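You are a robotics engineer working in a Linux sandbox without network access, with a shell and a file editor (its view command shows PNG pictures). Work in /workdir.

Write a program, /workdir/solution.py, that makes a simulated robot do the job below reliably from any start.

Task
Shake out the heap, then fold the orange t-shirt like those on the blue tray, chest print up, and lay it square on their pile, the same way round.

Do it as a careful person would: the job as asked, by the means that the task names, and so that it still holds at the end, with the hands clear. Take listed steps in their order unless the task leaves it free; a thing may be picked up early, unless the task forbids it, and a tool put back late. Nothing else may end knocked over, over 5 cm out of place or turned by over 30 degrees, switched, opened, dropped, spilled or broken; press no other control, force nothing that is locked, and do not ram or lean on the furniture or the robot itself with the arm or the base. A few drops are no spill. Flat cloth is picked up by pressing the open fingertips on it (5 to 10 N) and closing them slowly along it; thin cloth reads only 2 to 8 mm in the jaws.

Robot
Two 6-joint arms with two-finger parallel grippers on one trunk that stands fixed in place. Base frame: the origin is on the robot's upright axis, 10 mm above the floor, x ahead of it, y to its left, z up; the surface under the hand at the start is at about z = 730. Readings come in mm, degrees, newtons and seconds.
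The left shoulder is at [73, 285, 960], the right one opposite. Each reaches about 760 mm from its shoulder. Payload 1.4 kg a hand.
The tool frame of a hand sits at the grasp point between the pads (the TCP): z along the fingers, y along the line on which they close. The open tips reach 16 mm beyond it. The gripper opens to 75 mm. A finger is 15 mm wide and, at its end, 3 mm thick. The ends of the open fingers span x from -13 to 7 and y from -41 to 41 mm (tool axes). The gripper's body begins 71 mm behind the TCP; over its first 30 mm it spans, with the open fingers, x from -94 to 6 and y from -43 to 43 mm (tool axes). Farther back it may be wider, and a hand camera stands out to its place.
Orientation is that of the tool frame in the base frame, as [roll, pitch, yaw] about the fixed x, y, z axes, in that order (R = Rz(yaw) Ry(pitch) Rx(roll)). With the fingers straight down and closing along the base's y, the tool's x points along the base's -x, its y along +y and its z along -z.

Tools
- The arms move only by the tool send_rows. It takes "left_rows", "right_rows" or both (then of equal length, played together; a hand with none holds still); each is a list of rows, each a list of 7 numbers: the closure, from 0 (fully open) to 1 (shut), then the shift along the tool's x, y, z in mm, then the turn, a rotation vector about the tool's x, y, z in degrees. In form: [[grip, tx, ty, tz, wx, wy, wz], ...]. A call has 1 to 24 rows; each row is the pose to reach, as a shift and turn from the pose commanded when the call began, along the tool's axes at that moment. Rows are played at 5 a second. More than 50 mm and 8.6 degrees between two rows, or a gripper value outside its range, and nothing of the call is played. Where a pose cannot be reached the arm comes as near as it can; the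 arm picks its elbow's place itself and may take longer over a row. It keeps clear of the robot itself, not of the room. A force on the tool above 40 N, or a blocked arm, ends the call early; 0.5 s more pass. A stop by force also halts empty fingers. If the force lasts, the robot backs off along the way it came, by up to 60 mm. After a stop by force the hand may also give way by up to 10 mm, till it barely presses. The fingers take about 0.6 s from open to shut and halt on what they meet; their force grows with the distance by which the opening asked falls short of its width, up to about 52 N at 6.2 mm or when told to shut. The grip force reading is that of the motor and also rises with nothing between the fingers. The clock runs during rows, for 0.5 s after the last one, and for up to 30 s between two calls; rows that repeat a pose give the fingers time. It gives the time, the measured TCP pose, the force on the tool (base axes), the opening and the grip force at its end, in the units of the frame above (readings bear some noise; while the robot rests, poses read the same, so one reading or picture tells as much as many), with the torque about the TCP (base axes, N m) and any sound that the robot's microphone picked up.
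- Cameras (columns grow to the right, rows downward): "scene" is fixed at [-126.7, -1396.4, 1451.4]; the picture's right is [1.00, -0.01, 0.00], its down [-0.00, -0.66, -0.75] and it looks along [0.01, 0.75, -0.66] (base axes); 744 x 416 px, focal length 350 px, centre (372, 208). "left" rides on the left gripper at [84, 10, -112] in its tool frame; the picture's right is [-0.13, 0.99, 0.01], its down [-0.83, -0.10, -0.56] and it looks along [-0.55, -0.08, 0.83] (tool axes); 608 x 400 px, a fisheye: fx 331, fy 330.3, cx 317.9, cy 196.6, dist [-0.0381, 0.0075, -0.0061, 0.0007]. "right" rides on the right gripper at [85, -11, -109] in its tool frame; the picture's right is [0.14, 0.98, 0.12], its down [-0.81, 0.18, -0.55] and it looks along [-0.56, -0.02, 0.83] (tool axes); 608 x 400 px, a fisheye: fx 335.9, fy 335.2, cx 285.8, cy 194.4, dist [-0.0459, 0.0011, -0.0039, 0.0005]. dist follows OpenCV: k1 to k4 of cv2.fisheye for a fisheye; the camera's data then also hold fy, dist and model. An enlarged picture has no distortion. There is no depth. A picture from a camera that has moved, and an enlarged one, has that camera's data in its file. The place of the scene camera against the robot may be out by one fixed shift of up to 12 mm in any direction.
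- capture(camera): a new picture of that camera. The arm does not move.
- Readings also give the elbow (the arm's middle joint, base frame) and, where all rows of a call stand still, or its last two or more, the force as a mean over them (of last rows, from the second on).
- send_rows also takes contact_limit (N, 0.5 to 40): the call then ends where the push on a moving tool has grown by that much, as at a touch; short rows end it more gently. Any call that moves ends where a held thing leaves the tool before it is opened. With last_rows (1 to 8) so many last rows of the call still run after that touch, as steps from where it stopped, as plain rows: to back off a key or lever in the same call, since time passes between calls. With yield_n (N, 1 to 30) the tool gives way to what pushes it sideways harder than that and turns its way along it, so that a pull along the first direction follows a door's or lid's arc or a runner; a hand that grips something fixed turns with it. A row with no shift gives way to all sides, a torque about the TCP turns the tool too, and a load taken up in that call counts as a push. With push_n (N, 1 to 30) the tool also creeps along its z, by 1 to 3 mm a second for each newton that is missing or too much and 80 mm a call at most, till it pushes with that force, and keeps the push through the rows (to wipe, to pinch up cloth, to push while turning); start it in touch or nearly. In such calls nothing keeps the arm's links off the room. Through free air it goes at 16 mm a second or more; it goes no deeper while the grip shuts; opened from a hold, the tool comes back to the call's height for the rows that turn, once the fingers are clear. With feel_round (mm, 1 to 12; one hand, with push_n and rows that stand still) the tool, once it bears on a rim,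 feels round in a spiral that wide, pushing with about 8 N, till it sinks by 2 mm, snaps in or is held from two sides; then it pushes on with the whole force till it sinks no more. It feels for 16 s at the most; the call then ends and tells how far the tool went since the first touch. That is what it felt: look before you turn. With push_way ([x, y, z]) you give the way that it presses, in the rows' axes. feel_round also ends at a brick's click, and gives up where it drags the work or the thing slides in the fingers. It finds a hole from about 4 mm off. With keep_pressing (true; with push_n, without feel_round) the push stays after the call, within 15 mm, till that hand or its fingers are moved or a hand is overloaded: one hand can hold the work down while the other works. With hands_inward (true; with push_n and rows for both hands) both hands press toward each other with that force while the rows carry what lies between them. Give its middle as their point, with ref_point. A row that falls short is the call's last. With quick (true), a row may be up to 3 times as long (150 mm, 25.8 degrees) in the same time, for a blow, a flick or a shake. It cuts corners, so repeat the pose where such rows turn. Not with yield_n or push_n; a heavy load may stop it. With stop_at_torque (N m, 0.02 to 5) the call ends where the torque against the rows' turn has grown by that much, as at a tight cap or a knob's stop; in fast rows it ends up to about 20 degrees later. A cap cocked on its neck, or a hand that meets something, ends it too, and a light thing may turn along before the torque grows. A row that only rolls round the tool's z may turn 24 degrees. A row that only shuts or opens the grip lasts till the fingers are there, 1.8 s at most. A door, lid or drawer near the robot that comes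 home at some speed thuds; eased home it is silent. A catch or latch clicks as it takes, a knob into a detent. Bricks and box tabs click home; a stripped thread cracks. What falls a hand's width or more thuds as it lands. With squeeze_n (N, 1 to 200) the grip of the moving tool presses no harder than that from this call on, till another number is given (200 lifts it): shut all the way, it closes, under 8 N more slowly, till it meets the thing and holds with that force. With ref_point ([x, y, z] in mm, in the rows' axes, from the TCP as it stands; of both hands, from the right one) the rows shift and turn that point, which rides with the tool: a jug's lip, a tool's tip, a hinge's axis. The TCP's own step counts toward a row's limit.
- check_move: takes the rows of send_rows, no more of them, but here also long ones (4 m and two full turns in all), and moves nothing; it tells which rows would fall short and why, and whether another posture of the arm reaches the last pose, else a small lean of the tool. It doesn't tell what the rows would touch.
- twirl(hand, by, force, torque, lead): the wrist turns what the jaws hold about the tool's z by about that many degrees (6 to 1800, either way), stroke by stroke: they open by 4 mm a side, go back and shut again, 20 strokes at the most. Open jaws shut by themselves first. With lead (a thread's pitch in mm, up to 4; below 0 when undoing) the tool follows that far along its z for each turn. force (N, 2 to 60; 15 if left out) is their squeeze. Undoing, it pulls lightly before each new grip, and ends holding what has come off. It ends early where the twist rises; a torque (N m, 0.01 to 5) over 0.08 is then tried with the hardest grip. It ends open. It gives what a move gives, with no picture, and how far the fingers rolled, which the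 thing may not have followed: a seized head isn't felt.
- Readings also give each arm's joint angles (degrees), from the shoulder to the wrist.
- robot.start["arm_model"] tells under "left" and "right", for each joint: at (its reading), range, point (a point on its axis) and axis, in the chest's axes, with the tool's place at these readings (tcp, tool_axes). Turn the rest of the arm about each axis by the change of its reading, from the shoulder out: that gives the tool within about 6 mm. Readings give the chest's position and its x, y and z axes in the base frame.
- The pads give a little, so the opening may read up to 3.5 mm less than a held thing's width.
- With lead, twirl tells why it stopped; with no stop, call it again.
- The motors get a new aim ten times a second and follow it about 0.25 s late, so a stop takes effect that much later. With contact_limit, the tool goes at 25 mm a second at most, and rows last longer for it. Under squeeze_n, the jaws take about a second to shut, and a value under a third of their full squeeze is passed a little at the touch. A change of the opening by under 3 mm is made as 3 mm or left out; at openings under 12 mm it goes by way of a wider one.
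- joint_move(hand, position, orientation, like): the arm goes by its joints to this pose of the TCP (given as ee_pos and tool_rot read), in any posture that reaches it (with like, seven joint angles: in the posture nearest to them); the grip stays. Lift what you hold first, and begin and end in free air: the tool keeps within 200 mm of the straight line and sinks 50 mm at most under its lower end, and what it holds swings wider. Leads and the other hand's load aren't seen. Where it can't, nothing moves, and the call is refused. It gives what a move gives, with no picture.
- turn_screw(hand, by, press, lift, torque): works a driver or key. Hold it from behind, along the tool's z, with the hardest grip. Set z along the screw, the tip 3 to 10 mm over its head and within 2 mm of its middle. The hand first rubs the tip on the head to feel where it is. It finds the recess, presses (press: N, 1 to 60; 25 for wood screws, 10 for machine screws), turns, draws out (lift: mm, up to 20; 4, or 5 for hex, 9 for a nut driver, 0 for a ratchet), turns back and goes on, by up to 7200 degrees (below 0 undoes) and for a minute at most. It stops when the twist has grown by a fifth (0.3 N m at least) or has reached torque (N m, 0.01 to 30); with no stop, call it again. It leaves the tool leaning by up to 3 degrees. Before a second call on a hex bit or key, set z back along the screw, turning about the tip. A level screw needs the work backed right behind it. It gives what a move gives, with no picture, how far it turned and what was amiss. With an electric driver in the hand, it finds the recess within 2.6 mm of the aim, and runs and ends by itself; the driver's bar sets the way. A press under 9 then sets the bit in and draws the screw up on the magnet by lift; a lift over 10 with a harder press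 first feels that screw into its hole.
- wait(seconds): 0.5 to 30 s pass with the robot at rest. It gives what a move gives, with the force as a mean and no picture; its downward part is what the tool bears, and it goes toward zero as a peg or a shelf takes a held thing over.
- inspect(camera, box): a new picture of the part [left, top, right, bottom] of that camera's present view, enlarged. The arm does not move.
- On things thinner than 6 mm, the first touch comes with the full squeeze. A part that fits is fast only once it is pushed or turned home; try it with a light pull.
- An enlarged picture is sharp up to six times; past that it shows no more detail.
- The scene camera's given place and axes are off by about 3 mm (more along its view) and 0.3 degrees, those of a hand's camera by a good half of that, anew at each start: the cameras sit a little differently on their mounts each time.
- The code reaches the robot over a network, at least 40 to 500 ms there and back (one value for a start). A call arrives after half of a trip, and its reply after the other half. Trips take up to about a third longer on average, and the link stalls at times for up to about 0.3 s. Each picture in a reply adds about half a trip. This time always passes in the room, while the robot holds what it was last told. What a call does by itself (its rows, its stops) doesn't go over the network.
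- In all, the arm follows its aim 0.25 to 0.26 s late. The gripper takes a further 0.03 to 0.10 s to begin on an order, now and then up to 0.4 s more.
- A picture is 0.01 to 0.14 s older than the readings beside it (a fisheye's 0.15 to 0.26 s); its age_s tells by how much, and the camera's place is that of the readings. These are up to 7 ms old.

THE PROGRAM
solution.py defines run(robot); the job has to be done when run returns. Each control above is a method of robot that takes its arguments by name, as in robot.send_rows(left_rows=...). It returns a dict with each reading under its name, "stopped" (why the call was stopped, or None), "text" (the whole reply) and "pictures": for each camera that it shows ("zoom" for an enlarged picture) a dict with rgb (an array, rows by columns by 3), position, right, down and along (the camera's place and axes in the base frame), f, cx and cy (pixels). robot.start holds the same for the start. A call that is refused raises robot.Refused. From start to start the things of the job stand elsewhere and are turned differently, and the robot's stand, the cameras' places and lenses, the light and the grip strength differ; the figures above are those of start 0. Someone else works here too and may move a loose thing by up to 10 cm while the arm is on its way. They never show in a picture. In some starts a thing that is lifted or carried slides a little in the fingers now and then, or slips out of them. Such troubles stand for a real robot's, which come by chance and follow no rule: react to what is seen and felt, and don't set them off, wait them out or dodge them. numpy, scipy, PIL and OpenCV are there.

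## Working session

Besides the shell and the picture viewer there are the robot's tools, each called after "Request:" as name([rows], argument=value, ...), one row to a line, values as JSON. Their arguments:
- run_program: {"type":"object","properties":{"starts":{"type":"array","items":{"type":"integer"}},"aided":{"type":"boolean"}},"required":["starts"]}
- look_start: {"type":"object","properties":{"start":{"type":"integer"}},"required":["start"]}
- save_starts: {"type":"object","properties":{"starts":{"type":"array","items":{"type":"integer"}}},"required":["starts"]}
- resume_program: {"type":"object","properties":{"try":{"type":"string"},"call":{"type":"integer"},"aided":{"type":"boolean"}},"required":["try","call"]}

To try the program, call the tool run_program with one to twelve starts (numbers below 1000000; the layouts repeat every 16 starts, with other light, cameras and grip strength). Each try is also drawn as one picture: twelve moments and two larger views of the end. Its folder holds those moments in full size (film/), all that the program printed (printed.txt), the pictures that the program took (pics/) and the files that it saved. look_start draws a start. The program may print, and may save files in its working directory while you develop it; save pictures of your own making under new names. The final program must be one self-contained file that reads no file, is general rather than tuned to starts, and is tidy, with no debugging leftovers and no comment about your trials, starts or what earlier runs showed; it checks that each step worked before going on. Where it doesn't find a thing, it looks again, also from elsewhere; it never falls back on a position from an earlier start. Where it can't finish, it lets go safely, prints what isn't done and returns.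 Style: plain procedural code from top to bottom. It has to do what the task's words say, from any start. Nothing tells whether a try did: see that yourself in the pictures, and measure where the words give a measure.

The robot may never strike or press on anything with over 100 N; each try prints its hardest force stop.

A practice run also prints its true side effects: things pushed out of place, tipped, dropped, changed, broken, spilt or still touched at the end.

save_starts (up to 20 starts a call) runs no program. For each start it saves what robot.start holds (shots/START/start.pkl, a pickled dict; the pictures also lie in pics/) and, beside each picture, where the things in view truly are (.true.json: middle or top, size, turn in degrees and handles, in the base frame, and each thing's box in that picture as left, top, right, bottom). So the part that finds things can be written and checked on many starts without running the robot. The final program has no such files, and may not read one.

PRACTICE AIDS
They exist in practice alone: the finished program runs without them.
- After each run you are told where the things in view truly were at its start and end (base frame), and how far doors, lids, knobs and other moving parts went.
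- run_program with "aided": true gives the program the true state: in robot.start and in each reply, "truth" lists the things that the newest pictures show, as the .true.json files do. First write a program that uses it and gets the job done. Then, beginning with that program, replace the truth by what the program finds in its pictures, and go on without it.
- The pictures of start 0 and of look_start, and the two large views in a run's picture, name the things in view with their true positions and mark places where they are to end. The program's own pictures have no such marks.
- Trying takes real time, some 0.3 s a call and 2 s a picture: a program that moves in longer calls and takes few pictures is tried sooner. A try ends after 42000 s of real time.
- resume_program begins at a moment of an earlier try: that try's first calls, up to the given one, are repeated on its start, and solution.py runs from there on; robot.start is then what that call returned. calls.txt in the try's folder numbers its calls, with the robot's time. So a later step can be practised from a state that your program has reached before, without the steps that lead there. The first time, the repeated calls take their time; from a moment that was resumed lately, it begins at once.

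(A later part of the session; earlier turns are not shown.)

```bash
cd /workdir && cat src/b_see.py
```

```text
# ---------------------------------------------------------------- cameras

# Postures of the right arm for looking; the left arm takes their mirror images.
SURVEY = np.array([[0, -10, 88, 85, 0, 0], [0, 0, 65, 86, -20, -100], [15, 15, 50, 86, 10, -100], [-10, 25, 50, 80, 0, -90],
                   [15, 35, 55, 80, 0, -45], [10, 40, 50, 50, 10, -20], [-20, 15, 90, 60, 0, 30], [-20, 15, 50, 86, 0, 90],
                   [5, 15, 50, 86, 0, 100], [0, 0, 65, 86, 20, 100]], float)
# The view from above: x at its top, y at its left, mm a pixel, rows and columns.
MAP_X, MAP_Y, MAP_MM, MAP_SHAPE = 1100.0, 720.0, 2.0, (520, 740)
# Expected size of an arm's errors: joint offsets, sag, play, shift and lean of its foot, turn and shift of its camera.
ARM_GUESS = np.r_[np.zeros(6), 0, 0.06, 0.03, 0.35, 0, 0, 0.2, 0, 0, 0, 0, -0.4, np.zeros(6)]
ARM_SPREAD = np.r_[0.5, 0.6, 0.6, 3, 2, 2.5, 0.01, 0.05, 0.05, 0.5, 0.7, 0.01, 0.3, 14, 8, 5, 0.3, 0.4, 0.2, 0.2, 0.2, 2, 2, 2]


def project(cam, points):
    """Pixels of points in the base frame."""
    d = np.asarray(points, float) - cam["position"]
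    x, y, z = d @ cam["right"], d @ cam["down"], d @ cam["along"]
    if cam.get("model") == "fisheye":
        r = np.hypot(x, y) + 1e-9
        t = np.minimum(np.arctan2(r, z), 1.5)
        scale = t * np.polyval([*cam["dist"][::-1], 1], t * t) / r
    else:
        scale = 1 / np.maximum(z, 1e-3)
    return np.stack([cam["cx"] + cam["f"] * x * scale, cam["cy"] + cam.get("fy", cam["f"]) * y * scale], -1)


def sample(image, pixels, how=cv2.INTER_LINEAR):
    return cv2.remap(image, np.clip(pixels, -9, 9999).astype(np.float32), None, how)


def orangeness(rgb):
    level = rgb.astype(np.float32) + 4
    rest = level[..., 1:].mean(-1)
    return (level[..., 0] - rest) / (level[..., 0] + rest)


def take_view(rig, hand, box=None):
    """A picture of a hand's camera, with the arm's posture and the pixels that its shut fingers leave free."""
    if box is None:
        cam = rig["robot"].capture(camera=hand)["pictures"][hand]
    else:
        cam = rig["robot"].inspect(camera=hand, box=[int(v) for v in box])["pictures"]["zoom"]
    p, R = read_pose(rig["reply"], hand)
    free = np.ones(cam["rgb"].shape[:2], np.uint8)
    for part in ([[8, -5, 22], [8, 5, 22], [8, 38, -71], [8, -38, -71]], [[10, -62, -62], [10, 62, -62], [10, 62, -150], [10, -62, -150]]):
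        corners = p + np.array(part, float) @ R.T
        rim = np.vstack([np.linspace(a, b, 12) for a, b in zip(corners, np.roll(corners, -1, 0))])
        cv2.fillPoly(free, [np.clip(project(cam, rim), -9999, 9999).astype(np.int32)], 0)
    if box is None:
        v, u = np.indices(free.shape)
        free[np.hypot(u - cam["cx"], v - cam["cy"]) > 0.98 * cam["f"]] = 0
    free[[0, 1, -2, -1]] = free[:, [0, 1, -2, -1]] = 0
    q = read_joints(rig, hand)
    return {"hand": hand, "cam": cam, "q": q, "read": (p, R), "torque": gravity_torque(*forward(hand, q)[1:]), "free": free}


def true_camera(view, errors):
    """The camera's data corrected for the arm's errors."""
    hand, cam, (p0, R0) = view["hand"], dict(view["cam"]), view["read"]
    p, R = forward(hand, view["q"] + joint_error(errors, view["torque"]))[:2]
    T = foot_turn(errors)
    cam["turn"] = T @ R @ turn(0, errors[18]) @ turn(1, errors[19]) @ turn(2, errors[20]) @ R0.T
    cam["position"] = FOOT[hand] + errors[13:16] + T @ (p - FOOT[hand] + R @ ((cam["position"] - p0) @ R0 + errors[21:24]))
    for axis in ("right", "down", "along"):
        cam[axis] = cam["turn"] @ cam[axis]
    return cam


def to_map(xy):
    xy = np.asarray(xy, float)
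    return np.stack([MAP_Y - xy[..., 1], MAP_X - xy[..., 0]], -1) / MAP_MM


def from_map(pixels):
    pixels = np.asarray(pixels, float) * MAP_MM
    return np.stack([MAP_X - pixels[..., 1], MAP_Y - pixels[..., 0]], -1)


def at_height(xy, z):
    xy = np.asarray(xy, float)[..., :2]
    return np.concatenate([xy, np.broadcast_to(z, xy.shape[:-1])[..., None]], -1)


MAP_POINTS = from_map(np.stack(np.indices(MAP_SHAPE)[::-1], -1))


def map_polygon(corners):
    return cv2.fillPoly(np.zeros(MAP_SHAPE, np.uint8), [np.round(to_map(corners)).astype(np.int32)], 1) > 0


def grow(mask, mm):
    """Widens a mask of the view from above by so many mm, or narrows it."""
    if mm < 0:
        return ~grow(~mask, -mm)
    return cv2.distanceTransform((~mask).astype(np.uint8), cv2.DIST_L2, 5) <= mm / MAP_MM


def largest_blob(mask):
    labels, count = ndimage.label(mask)
    return labels == 1 + np.argmax(np.bincount(labels.ravel(), minlength=2)[1:]) if count else mask


# ---------------------------------------------------------------- calibration on the table's and the tray's edges

def room_corners(room):
    near, far, right, left, yaw, z, _, tray_x, tray_y, tray_yaw, tray_width, tray_length, rim = room
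    table = np.array([[near, right, z], [near, left, z], [far, left, z], [far, right, z]]) @ turn(2, yaw).T
    tray = np.array([[-1, -1, 0], [-1, 1, 0], [1, 1, 0], [1, -1, 0]]) * [tray_length / 2, tray_width / 2, 0]
    return table, tray @ turn(2, tray_yaw).T + [tray_x, tray_y, z + rim]


def room_lines(room):
    """The table's three free edges, the foot and top of its upstand, and the tray's four rims."""
    table, tray = room_corners(room)
    ends = np.vstack([table, table + [0, 0, room[6]], tray])
    return ends[[[0, 1], [1, 2], [3, 0], [2, 3], [6, 7], [8, 9], [9, 10], [10, 11], [11, 8]]]


def find_line(view, cam, kind, ends, window):
    """Two viewing rays on the straight edge that lies within so many pixels of where it is expected."""
    first, last = unit(ends - cam["position"])
    normal = unit(np.cross(last, first))
    span = np.arccos(first @ last)
    angles = np.arange(0.06 * span, 0.94 * span, 1 / cam["f"])
    along = np.outer(np.cos(angles), first) + np.outer(np.sin(angles), np.cross(first, normal))
    if len(along) < 45:
        return None
    seen = np.flatnonzero(sample(view["free"], project(cam, cam["position"] + along)[None], cv2.INTER_NEAREST))
    if len(seen) < 45:
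        return None
    along = along[seen[0]:seen[-1] + 1]
    bins = min(24, len(along) // 8)
    along = along[:len(along) // bins * bins]
    across = np.arange(-window - 2, window + 3)
    pixels = project(cam, cam["position"] + along + across[:, None, None] / cam["f"] * normal)
    usable = sample(view["free" if kind > 4 else "bare"], pixels, cv2.INTER_NEAREST)
    slope = (np.gradient(sample(view["log"], pixels), axis=0) * usable[..., None]).reshape(len(across), bins, -1, 3).mean(2)
    if kind < 3:
        edge = np.sqrt(slope.mean(-1) ** 2 + 4 * slope.var(-1)) / 0.02
    elif kind < 5:
        edge = slope.mean(-1) / (0.1 if kind == 4 else -0.1)
    else:
        outside = np.roll(sample(view["bare"], pixels, cv2.INTER_NEAREST), -3, 0).reshape(len(across), bins, -1).mean(2)
        edge = slope @ [10, 14, -20] * outside
    edge = np.maximum(edge, 0) / (1 + np.abs(edge))
    shifts = np.arange(-window, window + 0.01, max(0.25, window / 30))
    shares = (np.arange(bins) + 0.5) / bins
    score = sum(np.interp(shifts[:, None] * (1 - s) + shifts * s, across, edge[:, j]) for j, s in enumerate(shares))
    score *= len(along) / len(seen) / bins
    i, j = np.unravel_index(np.argmax(score * (1 - 0.15 * (shifts[:, None] ** 2 + shifts ** 2) / max(window, 12) ** 2)), score.shape)
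    if score[i, j] < 0.2:
        return None
    return unit(along[[0, -1]] + np.outer(shifts[[i, j]] / cam["f"], normal)) @ cam["turn"]


def line_misses(values, found):
    """How far, in pixels, the edges found lie from those of the model, and how far the model moves the hands."""
    lines, misses = room_lines(values[:13]), []
    errors = dict(zip(HANDS, values[13:].reshape(2, -1)))
    for view, kinds, rays in found:
        cam = true_camera(view, errors[view["hand"]])
        normals = unit(np.cross(lines[kinds, 0] - cam["position"], lines[kinds, 1] - cam["position"]))
        misses.append(cam["f"] * (rays @ cam["turn"].T * normals).sum(1))
    upright = np.array([0.0, 0, 100, 80, 0, 0])
    for hand in HANDS:
        p, R = forward(hand, upright)[:2]
        misses.append((true_pose({"errors": errors}, hand, upright)[0] - p - R @ TIP) / 7)
    return np.concatenate(misses)


def find_tray(views, z):
    """Middle, yaw, width and length of the blue rim round something orange, or None."""
    guesses = []
    for view in views:
        pixels = project(view["cam"], at_height(MAP_POINTS, z + 10))
        rgb, free = sample(view["cam"]["rgb"], pixels), sample(view["free"], pixels, cv2.INTER_NEAREST) > 0
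        level = np.log(cv2.blur(rgb, (3, 3)) + 6.0)
        blueness, cloth = level @ [-0.6, -0.4, 1.0], orangeness(rgb) > 0.2
        near_cloth = grow(cloth, 70) & ~cloth & free
        if near_cloth.sum() < 500:
            continue
        blue = (blueness > np.percentile(blueness[near_cloth], 30) + 0.3) & grow(cloth, 45) & free & ~cloth
        labels, _ = ndimage.label(grow(grow(grow(blue | cloth, 6), -24), 18))
        votes = np.bincount(labels[blue], minlength=2)[1:]
        blob = labels == 1 + np.argmax(votes)
        if votes.max() < 300:
            continue
        middle, sides, angle = cv2.minAreaRect(MAP_POINTS[blob].astype(np.float32))
        yaw = wrap(angle + (0 if sides[0] > sides[1] else 90), 180)
        hidden = (grow(blob, 12) & ~blob & ~free).sum() / max((grow(blob, 12) & ~blob).sum(), 1)
        if hidden < 0.3 and 1.1 < max(sides) / min(sides) < 1.5 and length(view["cam"]["position"][:2] - middle) < 450:
            guesses.append([*middle, yaw, min(sides), max(sides)])
    return np.median(guesses, 0) if guesses else None


def calibrate(rig, views):
    """Fits the table, the tray and both arms' errors to the edges in the views; tells whether they fit."""
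    tray = find_tray(views, 735.0)
    if tray is None:
        return False
    for view in views:
        view["log"] = np.log(cv2.GaussianBlur(view["cam"]["rgb"].astype(np.float32), (0, 0), 0.7) + 25)
        view["bare"] = view["free"] * cv2.erode((orangeness(view["cam"]["rgb"]) < 0.15).astype(np.uint8), np.ones((5, 5)))
    guess = np.r_[240, 1045, -600, 600, 0, 735, 70, tray, 10, ARM_GUESS, ARM_GUESS]
    spread = np.r_[30, 30, 30, 30, 5, 15, 10, 30, 30, 5, 20, 20, 2, ARM_SPREAD, ARM_SPREAD]
    values = guess.copy()
    for window in (45, 40, 30, 16, 8, 5, 3):
        found = []
        for view in views:
            cam = true_camera(view, values[13:].reshape(2, -1)[HANDS.index(view["hand"])])
            lines = [(kind, find_line(view, cam, kind, ends, window)) for kind, ends in enumerate(room_lines(values[:13]))]
            lines = [line for line in lines if line[1] is not None]
            if lines:
                found.append((view, np.repeat([kind for kind, _ in lines], 2), np.vstack([rays for _, rays in lines])))
        misses = line_misses(values, found)
        J = np.stack([(line_misses(values + 0.01 * nudge, found) - misses) / 0.01 for nudge in np.diag(spread)], 1)
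        step = np.zeros(len(values))
        for _ in range(15):
            weights = np.r_[1 / (max(window / 8, 0.6) ** 2 + (misses + J @ step)[:-6] ** 2), np.ones(6)]
            step = np.linalg.solve(J.T * weights @ J + np.eye(len(values)), -J.T @ (weights * misses) - (values - guess) / spread)
        values += step * spread
    misses = np.abs(line_misses(values, found))
    rig["errors"] = dict(zip(HANDS, values[13:].reshape(2, -1)))
    rig.update(room=values[:13], table=room_corners(values[:13])[0][:, :2], tray=np.r_[values[7:10], 1], table_z=values[5], table_yaw=values[4])
    return (misses < 1).sum() > 6 * len(views)


def survey(rig):
    """Looks at the table from many postures and calibrates on it."""
    for nudge in (0, 8, -8):
        views = []
        for q in SURVEY + [-abs(nudge), 0, 0, 0, nudge, 0]:
            go(rig, {"left": np.r_[q * MIRROR, 1], "right": np.r_[q, 1]}, rest=1)
            views += [take_view(rig, hand) for hand in HANDS]
        if calibrate(rig, views):
            return views
    raise Trouble("the table and the blue tray were not found")
```

```bash
cd /workdir && cat src/c_hand.py
```

```text
# ---------------------------------------------------------------- looking at the table

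OVERVIEW = np.array([[15, 25, 42, 86, -30, -95], [0, 25, 42, 86, 42, 95], [-15, 25, 42, 86, 10, 95], [-15, -5, 70, 86, 0, 95]], float)
PARKED = np.array([-15.0, -15, 70, 86, 0, 60])


def from_above(rig, views, height):
    """The views joined at this height over the table, and where they all show orange cloth."""
    points = at_height(MAP_POINTS, rig["table_z"] + height)
    rgb, best = np.zeros(MAP_SHAPE + (3,), np.uint8), np.zeros(MAP_SHAPE)
    bare = np.zeros(MAP_SHAPE, bool)
    for view in views:
        cam = true_camera(view, rig["errors"][view["hand"]])
        pixels = project(cam, points)
        free = sample(view["free"], pixels, cv2.INTER_NEAREST) > 0
        picture = sample(cam["rgb"], pixels)
        worth = free * (cam["position"][2] - points[..., 2]) / length(points - cam["position"])
        rgb[worth > best] = picture[worth > best]
        best = np.maximum(best, worth)
        bare |= free & ~grow((orangeness(cv2.blur(picture, (2, 2))) > 0.2) | ~free, 8)
    return rgb, ndimage.binary_fill_holes(orangeness(rgb) > 0.2) & ndimage.binary_fill_holes(~bare & (best > 0))


def look(rig):
    """Raises both hands, takes their pictures of the table, and finds the tray in them."""
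    views = []
    for q in OVERVIEW:
        travel(rig, {"left": np.r_[q * MIRROR, 1], "right": np.r_[q, 1]}, rest=1)
        views += [take_view(rig, hand) for hand in HANDS]
    locate_tray(rig, views)
    return views


# ---------------------------------------------------------------- handling cloth

def route(*legs):
    """Rows along a start and further corner points, each of these with its longest step in mm."""
    rows = [np.asarray(legs[0], float)]
    for goal, step in legs[1:]:
        rows += list(np.linspace(rows[-1], goal, int(length(goal - rows[-1]).max() / step) + 2)[1:])
    return np.array(rows)


def up(heights):
    return np.asarray(heights, float)[..., None, None] * [0, 0, 1.0]


def on_table(rig, depth, along, height=0.0):
    """Points so far from the table's near edge, along it to the left, and above the cloth on it."""
    points = np.stack(np.broadcast_arrays(rig["room"][0] + np.asarray(depth), along, rig["table_z"] + 3 + np.asarray(height)), -1)
    return points @ turn(2, rig["table_yaw"]).T


def table_coordinates(rig, points):
    return points[..., :2] @ turn(2, rig["table_yaw"])[:2, :2] - [rig["room"][0], 0]


def way_up(rig, hands, spots):
    """Four rows that lead up from spots near the table, the last ones toward the middle of the arm's reach."""
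    if spots[:, 2].min() > rig["table_z"] + 170:
        return np.array([spots] * 4)
    outward = spots[:, :2] - [FOOT[hand][:2] for hand in hands]
    inward = at_height(unit(outward) * np.clip((450 - length(outward)) / 200, -1, 1)[:, None], 0)
    return spots + up([20, 55, 110, 170]) + np.array([0, 0, 10, 30])[:, None, None] * inward


def plan_carry(rig, hands, path, ridges, leans=0.0, held=None, grip_firmness=0.3, sweeps=(0.0, 0.0), stiffness=0.0):
    """Attitudes along a path [row, hand, xyz] from the pinch to the release, with the ways there and away.
    The ridges of cloth should run toward the given headings, and the fingers lean by leans (degrees toward x and y).
    The hands come down beside their spots by sweeps."""
    ends = np.pad(np.arange(len(path)), 4, mode="edge")
    ridges, leans = np.broadcast_to(ridges, path.shape[:2])[ends], np.broadcast_to(leans, path.shape[:2] + (2,))[ends]
    path = np.vstack([way_up(rig, hands, path[0] + at_height(sweeps, 0))[::-1], path, way_up(rig, hands, path[-1])])
    weights = np.ones(path.shape) * [0.06, 0.04, 0.03 + 0.3 * stiffness]
    weights[3:5] = [grip_firmness, 0.08, 3.0] if held is None else 1.0
    outward = heading(path[4] - [FOOT[hand] for hand in hands]) if held is None else held[:, 0]
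    offsets = wrap(ridges[0] - outward, 180)
    choices = [[a] if held is not None or abs(a) < 50 else [a, a - 180 * np.sign(a)] for a in offsets]
    plans = []
    for choice in itertools.product(*choices):
        yaws = ridges - ridges[0] + outward + choice
        wish = np.stack([yaws, (leans * direction(yaws)).sum(-1), (leans * direction(yaws + 90)).sum(-1)], -1)
        if held is not None:
            wish[:5] = held
        plans.append(plan_attitudes(rig, hands, path, wish, weights, stiffness))
    angles = min(plans, key=lambda plan: plan[1])[0]
    room = margins(rig, hands, path, angles).min(-1)
    if room.min() < -28 or (held is None and room[4] < -8):
        raise Trouble("the hands cannot go the way that is needed")
    return {"hands": hands, "path": path, "angles": angles}


def follow(rig, plan, rows, closures=1.0, shifts=0.0, forces=0.0):
    """Plays these rows of a plan."""
    path, axes = plan["path"][rows] + shifts, attitude(*np.moveaxis(plan["angles"][rows], -1, 0))
    closures, forces = np.broadcast_to(closures, len(path)), np.broadcast_to(forces, path.shape)
    play(rig, {hand: [np.r_[motor_joints(rig, hand, path[k, i], axes[k, i], forces[k, i]), closures[k]] for k in range(len(path))]
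               for i, hand in enumerate(plan["hands"])})


def travel(rig, goals, rest=0):
    """Takes both arms to their goals through free air, by way of the parked postures where they would meet."""
    parked = {"left": np.r_[PARKED * MIRROR, 1], "right": np.r_[PARKED, 1]}
    goals = {**parked, **goals}
    ways = [[goals], [{**goals, "left": parked["left"]}, goals], [{**goals, "right": parked["right"]}, goals],
            [{**rig["aim"], "left": parked["left"]}, parked, goals], [{**rig["aim"], "right": parked["right"]}, parked, goals]]
    gaps = [min(arm_gap(*(np.linspace(a[hand], b[hand], 22)[1:-1] for hand in HANDS)) for a, b in zip([rig["aim"]] + way, way)) for way in ways]
    for stop in ways[np.argmax(np.minimum(gaps, 20))]:
        go(rig, stop, rest)


def approach(rig, plan, closure):
    travel(rig, {hand: np.r_[motor_joints(rig, hand, plan["path"][0, i], attitude(*plan["angles"][0, i])), closure]
                 for i, hand in enumerate(plan["hands"])})


def holds(rig, hand):
    return rig["aim"][hand][6] == 1 and rig["reply"][hand + "_grip_width"] > 0.8


def pinch(rig, plan, opening=50.0, force=7.0, rows=4):
    """Presses the open fingertips on the cloth and closes them along it.
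    Where a hand comes down beside its spot, one finger pins the cloth and the other sweeps all its layers up against it."""
    closure = 1 - opening / 75
    approach(rig, plan, closure)
    pushes = force * np.r_[np.zeros(5), 0.3, 0.65, 1, np.linspace(1.2, 0.85, rows), 0.85]
    closures = np.r_[np.full(7, closure), np.linspace(closure, 0.8, rows + 1), 1]
    shares = np.r_[np.ones(4), np.linspace(1, 0, rows + 1), 0][:, None, None]
    closing = {key: np.vstack([plan[key][1:4], plan[key][4] + shares * (plan[key][3] - plan[key][4]) * used])
               for key, used in (("path", [1, 1, 0]), ("angles", 1))}
    closing["path"][3] += up(7)
    follow(rig, {**plan, **closing}, slice(None), closures, forces=up(-pushes))
    if not all(holds(rig, hand) for hand in plan["hands"]):
        raise Trouble("the fingers caught nothing")


def set_down(rig, plan, first=5, opening=36.0, strokes=0):
    """Follows the rest of a plan, lets go so many strokes before its end and lifts the hands clear."""
    last = len(plan["path"]) - 5 - strokes
    rows = [*range(first, last + 1), last]
    follow(rig, plan, rows + [last, *range(last, len(plan["path"]))], [1] * len(rows) + [1 - opening / 75] * (6 + strokes))


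def let_go_safely(rig):
    """Opens the hands; cloth that is in the air is first lowered onto the free part of the table."""
    for tries_left in (2, 1, 0):
        try:
            heights = {hand: fingertips(rig, hand)[2] - rig["table_z"] for hand in HANDS}
            bearer = [hand for hand in HANDS if holds(rig, hand) and heights[hand] > 40 and tries_left][-1:]
            go(rig, {hand: np.r_[rig["aim"][hand][:6], 1 if hand in bearer else 0.55] for hand in HANDS}, rest=1)
            apart = 20 * (arm_gap(rig["aim"]["left"], rig["aim"]["right"]) < 80)
            go(rig, {hand: rig["aim"][hand] + [side * apart, -20 * (heights[hand] < 250), 0, 0, 0, 0, 0] for hand, side in zip(HANDS, (1, -1))})
            if bearer:
                along = -40 if bearer == ["left"] else -300
                path = route(on_table(rig, 150, [along], 640), (on_table(rig, 280, [0.3 * along - 110], 90), 70))
                plan = plan_carry(rig, bearer, path, heading(path - FOOT[bearer[0]]), grip_firmness=0.06)
                approach(rig, plan, 1)
                set_down(rig, plan, 4)
            return
        except Trouble as trouble:
            print("While letting go:", trouble)
```

```bash
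cd /workdir && cat src/d_find.py
```

```text
# ---------------------------------------------------------------- recognising the shirt

# Half of the flat shirt's outline in mm, across from its middle and down from the collar's tips.
HALF_OUTLINE = np.array([[0, 19], [73, 0], [95, 19], [207, 60], [362, 165], [287, 292], [242, 277], [243, 420], [243, 680], [0, 680]], float)
NECK, COLLAR, SHOULDER_SEAM, SLEEVE, CUFF, UNDERARM, CHEST_SIDE, WAIST_SIDE, HEM = range(9)
PRINT_MIDDLE, PRINT_SIZE = np.array([0.0, 193.0]), np.array([180.0, 62.0])
EDGE_WEIGHTS = np.array([1, 2, 1, 0.3, 0.3, 0.5, 1, 1, 0.2])


def outline_samples(corners):
    """Points every 10 mm along an outline, their outward normals, and the edges that they lie on."""
    steps = np.diff(corners, axis=0)
    counts = np.maximum(length(steps) // 10, 1).astype(int)
    edges = np.repeat(np.arange(len(steps)), counts)
    shares = np.concatenate([(np.arange(count) + 0.5) / count for count in counts])
    return corners[edges] + shares[:, None] * steps[edges], unit(steps[edges, ::-1] * [1, -1]), edges


SAMPLES, NORMALS, EDGES = outline_samples(HALF_OUTLINE)


def lookup(image, xy):
    pixels = np.clip(np.round(to_map(xy)).astype(int), 0, np.array(MAP_SHAPE[::-1]) - 1)
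    return image[pixels[..., 1], pixels[..., 0]]


def distance_field(mask):
    """For each place its distance outside the mask in mm, and the direction away from the mask."""
    outside, inside = (cv2.distanceTransform(m.astype(np.uint8), cv2.DIST_L2, 0) for m in (~mask, mask))
    distance = cv2.GaussianBlur(outside - inside + mask - 0.5, (0, 0), 1.5) * MAP_MM
    return np.dstack([distance, unit(-np.dstack(np.gradient(distance)))])


def placed(pose, points):
    """Where points of the flat shirt lie. A pose is the collar's place, the heading to the hem, and the side (1 or -1)."""
    pose, points = np.asarray(pose)[..., None, :], np.atleast_2d(points)
    return pose[..., :2] + points[..., 1:] * direction(pose[..., 2]) + points[..., :1] * direction(pose[..., 2] + 90 * pose[..., 3])


def unplaced(pose, xy):
    pose = np.asarray(pose)[..., None, :]
    return np.stack([((xy - pose[..., :2]) * direction(pose[..., 2] + angle * pose[..., 3])).sum(-1) for angle in (90, 0)], -1)


def tray_corners(rig):
    return placed(rig["tray"], np.array([[-1, -1], [1, -1], [1, 1], [-1, 1]]) * rig["room"][10:12] / 2)


def matches(field, poses, points, normals, tolerance):
    """How well each point of an outline lies on the silhouette (0 to 1), where it is, and the field there."""
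    xy = placed(poses, points)
    there = lookup(field, xy)
    agreement = ((placed(poses, points + normals) - xy) * there[..., 1:]).sum(-1)
    return np.exp(-0.5 * (there[..., 0] / tolerance) ** 2) * np.clip((agreement - 0.55) / 0.3, 0, 1), xy, there


def refine(field, poses, points, normals, weights, tolerances, inertia=0.3):
    """Shifts and turns the poses till the outline lies on the silhouette."""
    poses = np.array(poses, float)
    for tolerance in tolerances:
        match, xy, there = matches(field, poses, points, normals, tolerance)
        pivot = np.average(xy, -2, weights)
        arms = (xy - pivot[..., None, :]) / 150
        J = np.stack([there[..., 1], there[..., 2], arms[..., 0] * there[..., 2] - arms[..., 1] * there[..., 1]], -2)
        weighted = J * (match * weights)[..., None, :]
        step = -np.linalg.solve(weighted @ np.swapaxes(J, -1, -2) + inertia * np.eye(3), weighted @ there[..., :1])[..., 0]
        angle, lever = np.degrees(step[..., 2] / 150), poses[..., :2] - pivot
        poses[..., :2] = pivot + step[..., :2] + length(lever)[..., None] * direction(heading(lever) + angle)
        poses[..., 2] += angle
    return poses


def flat_shirt_distances():
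    """The distance outside the flat shirt's outline for every mm across from its middle and down from 300 mm above it."""
    mask = cv2.fillPoly(np.zeros((1300, 700), np.uint8), [(HALF_OUTLINE + [0, 300]).astype(np.int32)], 1)
    return cv2.distanceTransform(1 - mask, cv2.DIST_L2, 0) - cv2.distanceTransform(mask, cv2.DIST_L2, 0)


FLAT_SHIRT = flat_shirt_distances()


def outside_shirt(points, order=1):
    return ndimage.map_coordinates(FLAT_SHIRT, [points[..., 1] + 300, np.abs(points[..., 0])], order=order, mode="nearest")


def outside_print(points):
    return length(np.maximum(np.abs(points - PRINT_MIDDLE) - PRINT_SIZE / 2, 0))


def far_edge(rim):
    """Heading and distance of the long straight edge that faces away from the robot."""
    headings = np.arange(-30.0, 30.1, 1)
    reach = direction(headings) @ rim.T
    offsets = reach.max(1)[:, None] - np.arange(0, 70, 3)
    gaps = reach[:, None] - offsets[..., None]
    i, j = np.unravel_index(np.argmax((np.exp(-(gaps / 9) ** 2) - 0.5 * (gaps > 15)).sum(-1)), offsets.shape)
    return np.array([headings[i], offsets[i, j]])


def beyond(fold, xy):
    return xy @ direction(fold[0]) - fold[1]


def mirrored(fold, xy):
    return xy - 2 * beyond(fold, xy)[..., None] * direction(fold[0])


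def trust(sight, points):
    """Cloth lies less flat near the ends by which it was held."""
    return np.clip(np.minimum(*(length(points - end) for end in sight["ends"])) / 200, 0.25, 1)


def misfits(rig, sight, rim, pose, fold, outline, order=1):
    """For a shirt with one fold: how far off the silhouette's rim and the print lie, and how far the shirt sticks out of the silhouette."""
    off_rim = np.maximum(np.minimum(*(outside_shirt(unplaced(pose, xy), order) for xy in (rim, mirrored(fold, rim)))), beyond(fold, rim))
    ink = sight["print"][60::max(len(sight["print"]) // max(len(rim) // 15, 1), 15)]
    off_print = np.minimum(*(outside_print(unplaced(pose, xy)) for xy in (ink, mirrored(fold, ink))))
    xy = placed(pose, outline)
    xy = np.where(beyond(fold, xy)[..., None] > 0, mirrored(fold, xy), xy)
    seen = on_table(rig, *np.moveaxis(np.maximum(table_coordinates(rig, xy), [8, rig["room"][2] + 8]), -1, 0))[..., :2]
    outside = ndimage.map_coordinates(sight["field"][..., 0], np.moveaxis(to_map(seen), -1, 0)[::-1], order=order, mode="nearest")
    return np.concatenate([trust(sight, rim) * off_rim, off_print, trust(sight, xy) * np.maximum(outside - 0.3 * length(seen - xy), 0)], -1)


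def fit_shirt(rig, sight):
    """Explains the silhouette as the flat shirt with one fold along the far edge.
    Returns the poses of its two halves and the share of the silhouette that fits."""
    rim, fold = sight["rim"], sight["fold"]
    grid = np.meshgrid(fold[0] + np.arange(90, 271, 7.5), np.arange(-340, 321, 20), np.arange(-140, 141, 20))
    turns, depths, shifts = (values.ravel() for values in grid)
    along = direction(fold[0] + 90)
    middles = np.outer(fold[1] - depths, direction(fold[0])) + np.outer(sight["ends"].mean(0) @ along + shifts, along)
    poses = np.c_[middles - 320 * direction(turns), turns, np.ones(len(turns))]
    outline = np.vstack([SAMPLES[::2], SAMPLES[::2] * [-1, 1]])
    costs = np.log1p((misfits(rig, sight, rim[::4], poses, fold, outline[::3], 0) / 20) ** 2).sum(-1)
    fits = []
    for _ in range(6):
        start = poses[np.argmin(costs)]
        costs[length((poses - start) * [1, 1, 5, 0]) < 90] = np.inf
        fits.append(optimize.least_squares(lambda x: misfits(rig, sight, rim, np.r_[x[:3], 1], x[3:], outline), np.r_[start[:3], fold],
                                           x_scale=[5, 5, 1, 1, 5], loss="cauchy", f_scale=10, max_nfev=25, diff_step=1e-4))
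    best = min(fits, key=lambda fit: fit.cost)
    pose, fold = best.x[:3], best.x[3:]
    share = np.average(np.abs(best.fun[:len(rim)]) < 14 * trust(sight, rim), weights=trust(sight, rim) ** 2 * (beyond(fold, rim) < -30) + 1e-6)
    return np.array([[*pose, 1], [*mirrored(fold, pose[:2]), 2 * fold[0] + 180 - pose[2], -1]]), share - (best.fun[len(rim):] > 14).mean()


def fit_side(rig, sight, pose):
    """The pose that fits one side of the shirt best, and how well each of its edges shows in the silhouette."""
    field, top = sight["field"].copy(), grow(map_polygon(rig["table"]), -6)
    field[~top, 1:] = 0
    pose = refine(field, pose, SAMPLES, NORMALS, EDGE_WEIGHTS[EDGES], (20, 15, 12, 10, 8, 8))
    match, xy, _ = matches(field, pose, SAMPLES, NORMALS, 14)
    return pose, ndimage.mean(np.where(lookup(top, xy), match, 0.6), EDGES, range(len(EDGE_WEIGHTS)))


def locate_tray(rig, views):
    """Brings the tray's pose up to date, by the place where its outline has blue inside and none outside."""
    rgb = from_above(rig, views, rig["room"][12])[0]
    blueness = np.log(cv2.blur(rgb, (2, 2)) + 6.0) @ [-0.6, -0.4, 1.0]
    region = grow(map_polygon(tray_corners(rig)), 120) & map_polygon(rig["table"]) & rgb.any(-1) & (orangeness(rgb) < 0.1)
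    blue = np.interp(blueness, np.percentile(blueness[region], [60, 95]), [-1, 1]) * (orangeness(rgb) < 0.1) * rgb.any(-1)
    points, normals, _ = outline_samples(unplaced(rig["tray"], tray_corners(rig))[[0, 1, 2, 3, 0]])
    for step, count in ((10.0, 12), (3.0, 5), (1.0, 4)):
        field, steps = ndimage.gaussian_filter(blue, max(step / 4, 1)), np.arange(-count, count + 1) * step
        poses = rig["tray"] + np.stack(np.meshgrid(steps, steps, steps / 3.5, 0), -1).reshape(-1, 4)
        inner, outer = (lookup(field, placed(poses, points + out * (1 + 0.8 * step) * normals)) for out in (-1, 1))
        rig["tray"] = poses[np.argmax((inner - outer).sum(-1))]


def find_print(rgb, mask):
    """The points of the dark blue print on orange cloth."""
    tint = cv2.GaussianBlur(orangeness(rgb), (0, 0), 0.7)
    return MAP_POINTS[grow(mask & rgb.any(-1), -10) & (tint < 0.62 * np.median(tint[mask]))]


def look_at_table(rig):
    """The loose shirt's silhouette, the part of it that can be pinched, its rim, its far edge and the ends of that."""
    views = look(rig)
    rgb, cloth = from_above(rig, views, 7.0)
    table, tray = map_polygon(rig["table"]), map_polygon(tray_corners(rig))
    shirt = largest_blob(grow(grow(cloth & ~grow(tray, -4) & grow(table, 15), -4), 4))
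    free = grow(shirt, -10 * min(rig["misses"], 4)) & grow(table, -5) & ~grow(tray, 5)
    if free.sum() < 100:
        raise Trouble("the loose shirt is not in sight")
    rim = from_map(max(cv2.findContours(shirt.astype(np.uint8), cv2.RETR_EXTERNAL, cv2.CHAIN_APPROX_NONE)[0], key=len)[::5, 0])
    rim = rim[lookup(grow(table, -8), rim)]
    fold = far_edge(rim)
    ends = rim[np.argmax(rim @ direction(fold[0] + np.array([65, -65])).T, 0)]
    return {"views": views, "rgb": rgb, "shirt": shirt, "free": free, "field": distance_field(shirt), "rim": rim, "fold": fold, "ends": ends,
            "print": find_print(rgb, shirt)}


def measure(mask, way):
    """The pose of a folded shirt whose collar points against the heading way, its size, and its two sides every 10 mm."""
    points = MAP_POINTS[mask]
    pose = np.r_[points.mean(0), way, 1]
    for _ in range(4):
        across, down = unplaced(pose, points).T
        top, bottom = np.percentile(down, [0.05, 99.5])
        stations = np.arange(top + 65, max(bottom - 25, top + 120), 10)
        slices = np.digitize(down, stations)
        sides = np.array([extreme(across, slices, range(1, len(stations))) for extreme in (ndimage.minimum, ndimage.maximum)])
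        slope, middle = np.polyfit(stations[1:] - 5 - top, sides.mean(0), 1)
        pose = np.r_[placed(pose, [middle, top])[0], pose[2] + np.degrees(slope), 1]
    width = np.median(sides[1] - sides[0])
    return {"pose": pose, "length": bottom - top, "width": width, "sides": sides, "fill": len(points) * MAP_MM ** 2 / (bottom - top - 20) / max(width, 1)}


def find_pile(rig, views, heights=(20.0, 42.0)):
    """The pile's size and pose; its collar is at the end that is less square."""
    low, high = (from_above(rig, views, height)[1] for height in heights)
    mask = largest_blob(grow(grow(low & high & map_polygon(tray_corners(rig)), -4), 4))
    if mask.sum() < 5000:
        raise Trouble("the pile on the tray is not in sight")
    way = rig["tray"][2]
    down = MAP_POINTS[mask] @ direction(way)
    return measure(mask, way if (down < down.min() + 25).sum() < (down > down.max() - 25).sum() else way + 180)


def spot_on_shirt(sight, pose, point):
    """Where a point of the flat shirt lies, going by the outline round it."""
    weights = np.exp(-(length(SAMPLES - point) / 130) ** 2)
    return placed(refine(sight["field"], pose, SAMPLES, NORMALS, weights, (20, 14, 10, 8), inertia=1.0), point)[0]


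def shows_print(sight, pose):
    return (outside_print(unplaced(pose, sight["print"])) < 25).sum() > max(120, 0.6 * len(sight["print"]))


def tip_spot(rig, sight, score, inset=27.0):
    """A spot just inside the cloth's point of highest score, and the heading in which that tip points."""
    points = MAP_POINTS[sight["free"]]
    tip = points[np.argmax(score[sight["free"]])]
    out = unit(tip - points[length(points - tip) < 80].mean(0))
    depth, along = np.maximum(table_coordinates(rig, tip - inset * out), [20, rig["room"][2] + 20])
    return np.r_[on_table(rig, depth, along)[:2], heading(out)]


def out_of_reach(hand, xy):
    return np.maximum(length(xy - FOOT[hand][:2]) - 650, 0)


def end_spot(rig, sight, way):
    return tip_spot(rig, sight, MAP_POINTS @ direction(way) - 3 * out_of_reach("left" if wrap(way) > 0 else "right", MAP_POINTS))


def pointedness(sight):
    """A score that is highest at narrow tips within the right hand's reach."""
    return -ndimage.gaussian_filter(sight["shirt"] * 1.0, 20) - out_of_reach("right", MAP_POINTS) / 20


def side_grips(rig, sight, halves, targets):
    """Two spots that can be pinched without catching cloth from elsewhere, as near as may be to the targets on one side of the shirt.
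    Returns how far off they are, the spots, their places on the flat shirt, and the pose of that side."""
    spots = MAP_POINTS[sight["free"] & grow(sight["shirt"], -16) & grow(map_polygon(rig["table"]), -18)]
    if not len(spots):
        raise Trouble("no cloth lies free to be pinched")
    too_far = [3 * out_of_reach(hand, spots) for hand in HANDS]
    choices = []
    for side, order in itertools.product((1, -1), (1, -1)):
        poses = halves * [1, 1, 1, side]
        layers = unplaced(poses, spots)
        outside = outside_shirt(layers)
        caught = outside <= np.maximum(outside.min(0), 42)
        costs = np.array([(caught * length((layers - target) * [1, 1.4])).max(0) for target in targets]) + too_far[::order]
        best = np.argmin(costs, 1)
        half = np.argmin(outside[:, best], 0)
        crossing = 2 * max(order * np.diff(spots[best, 1])[0], 0)
        choices.append((costs.min(1).sum() + crossing, spots[best], layers[half, best], poses[half[0]]))
    return min(choices, key=lambda choice: choice[0])
```

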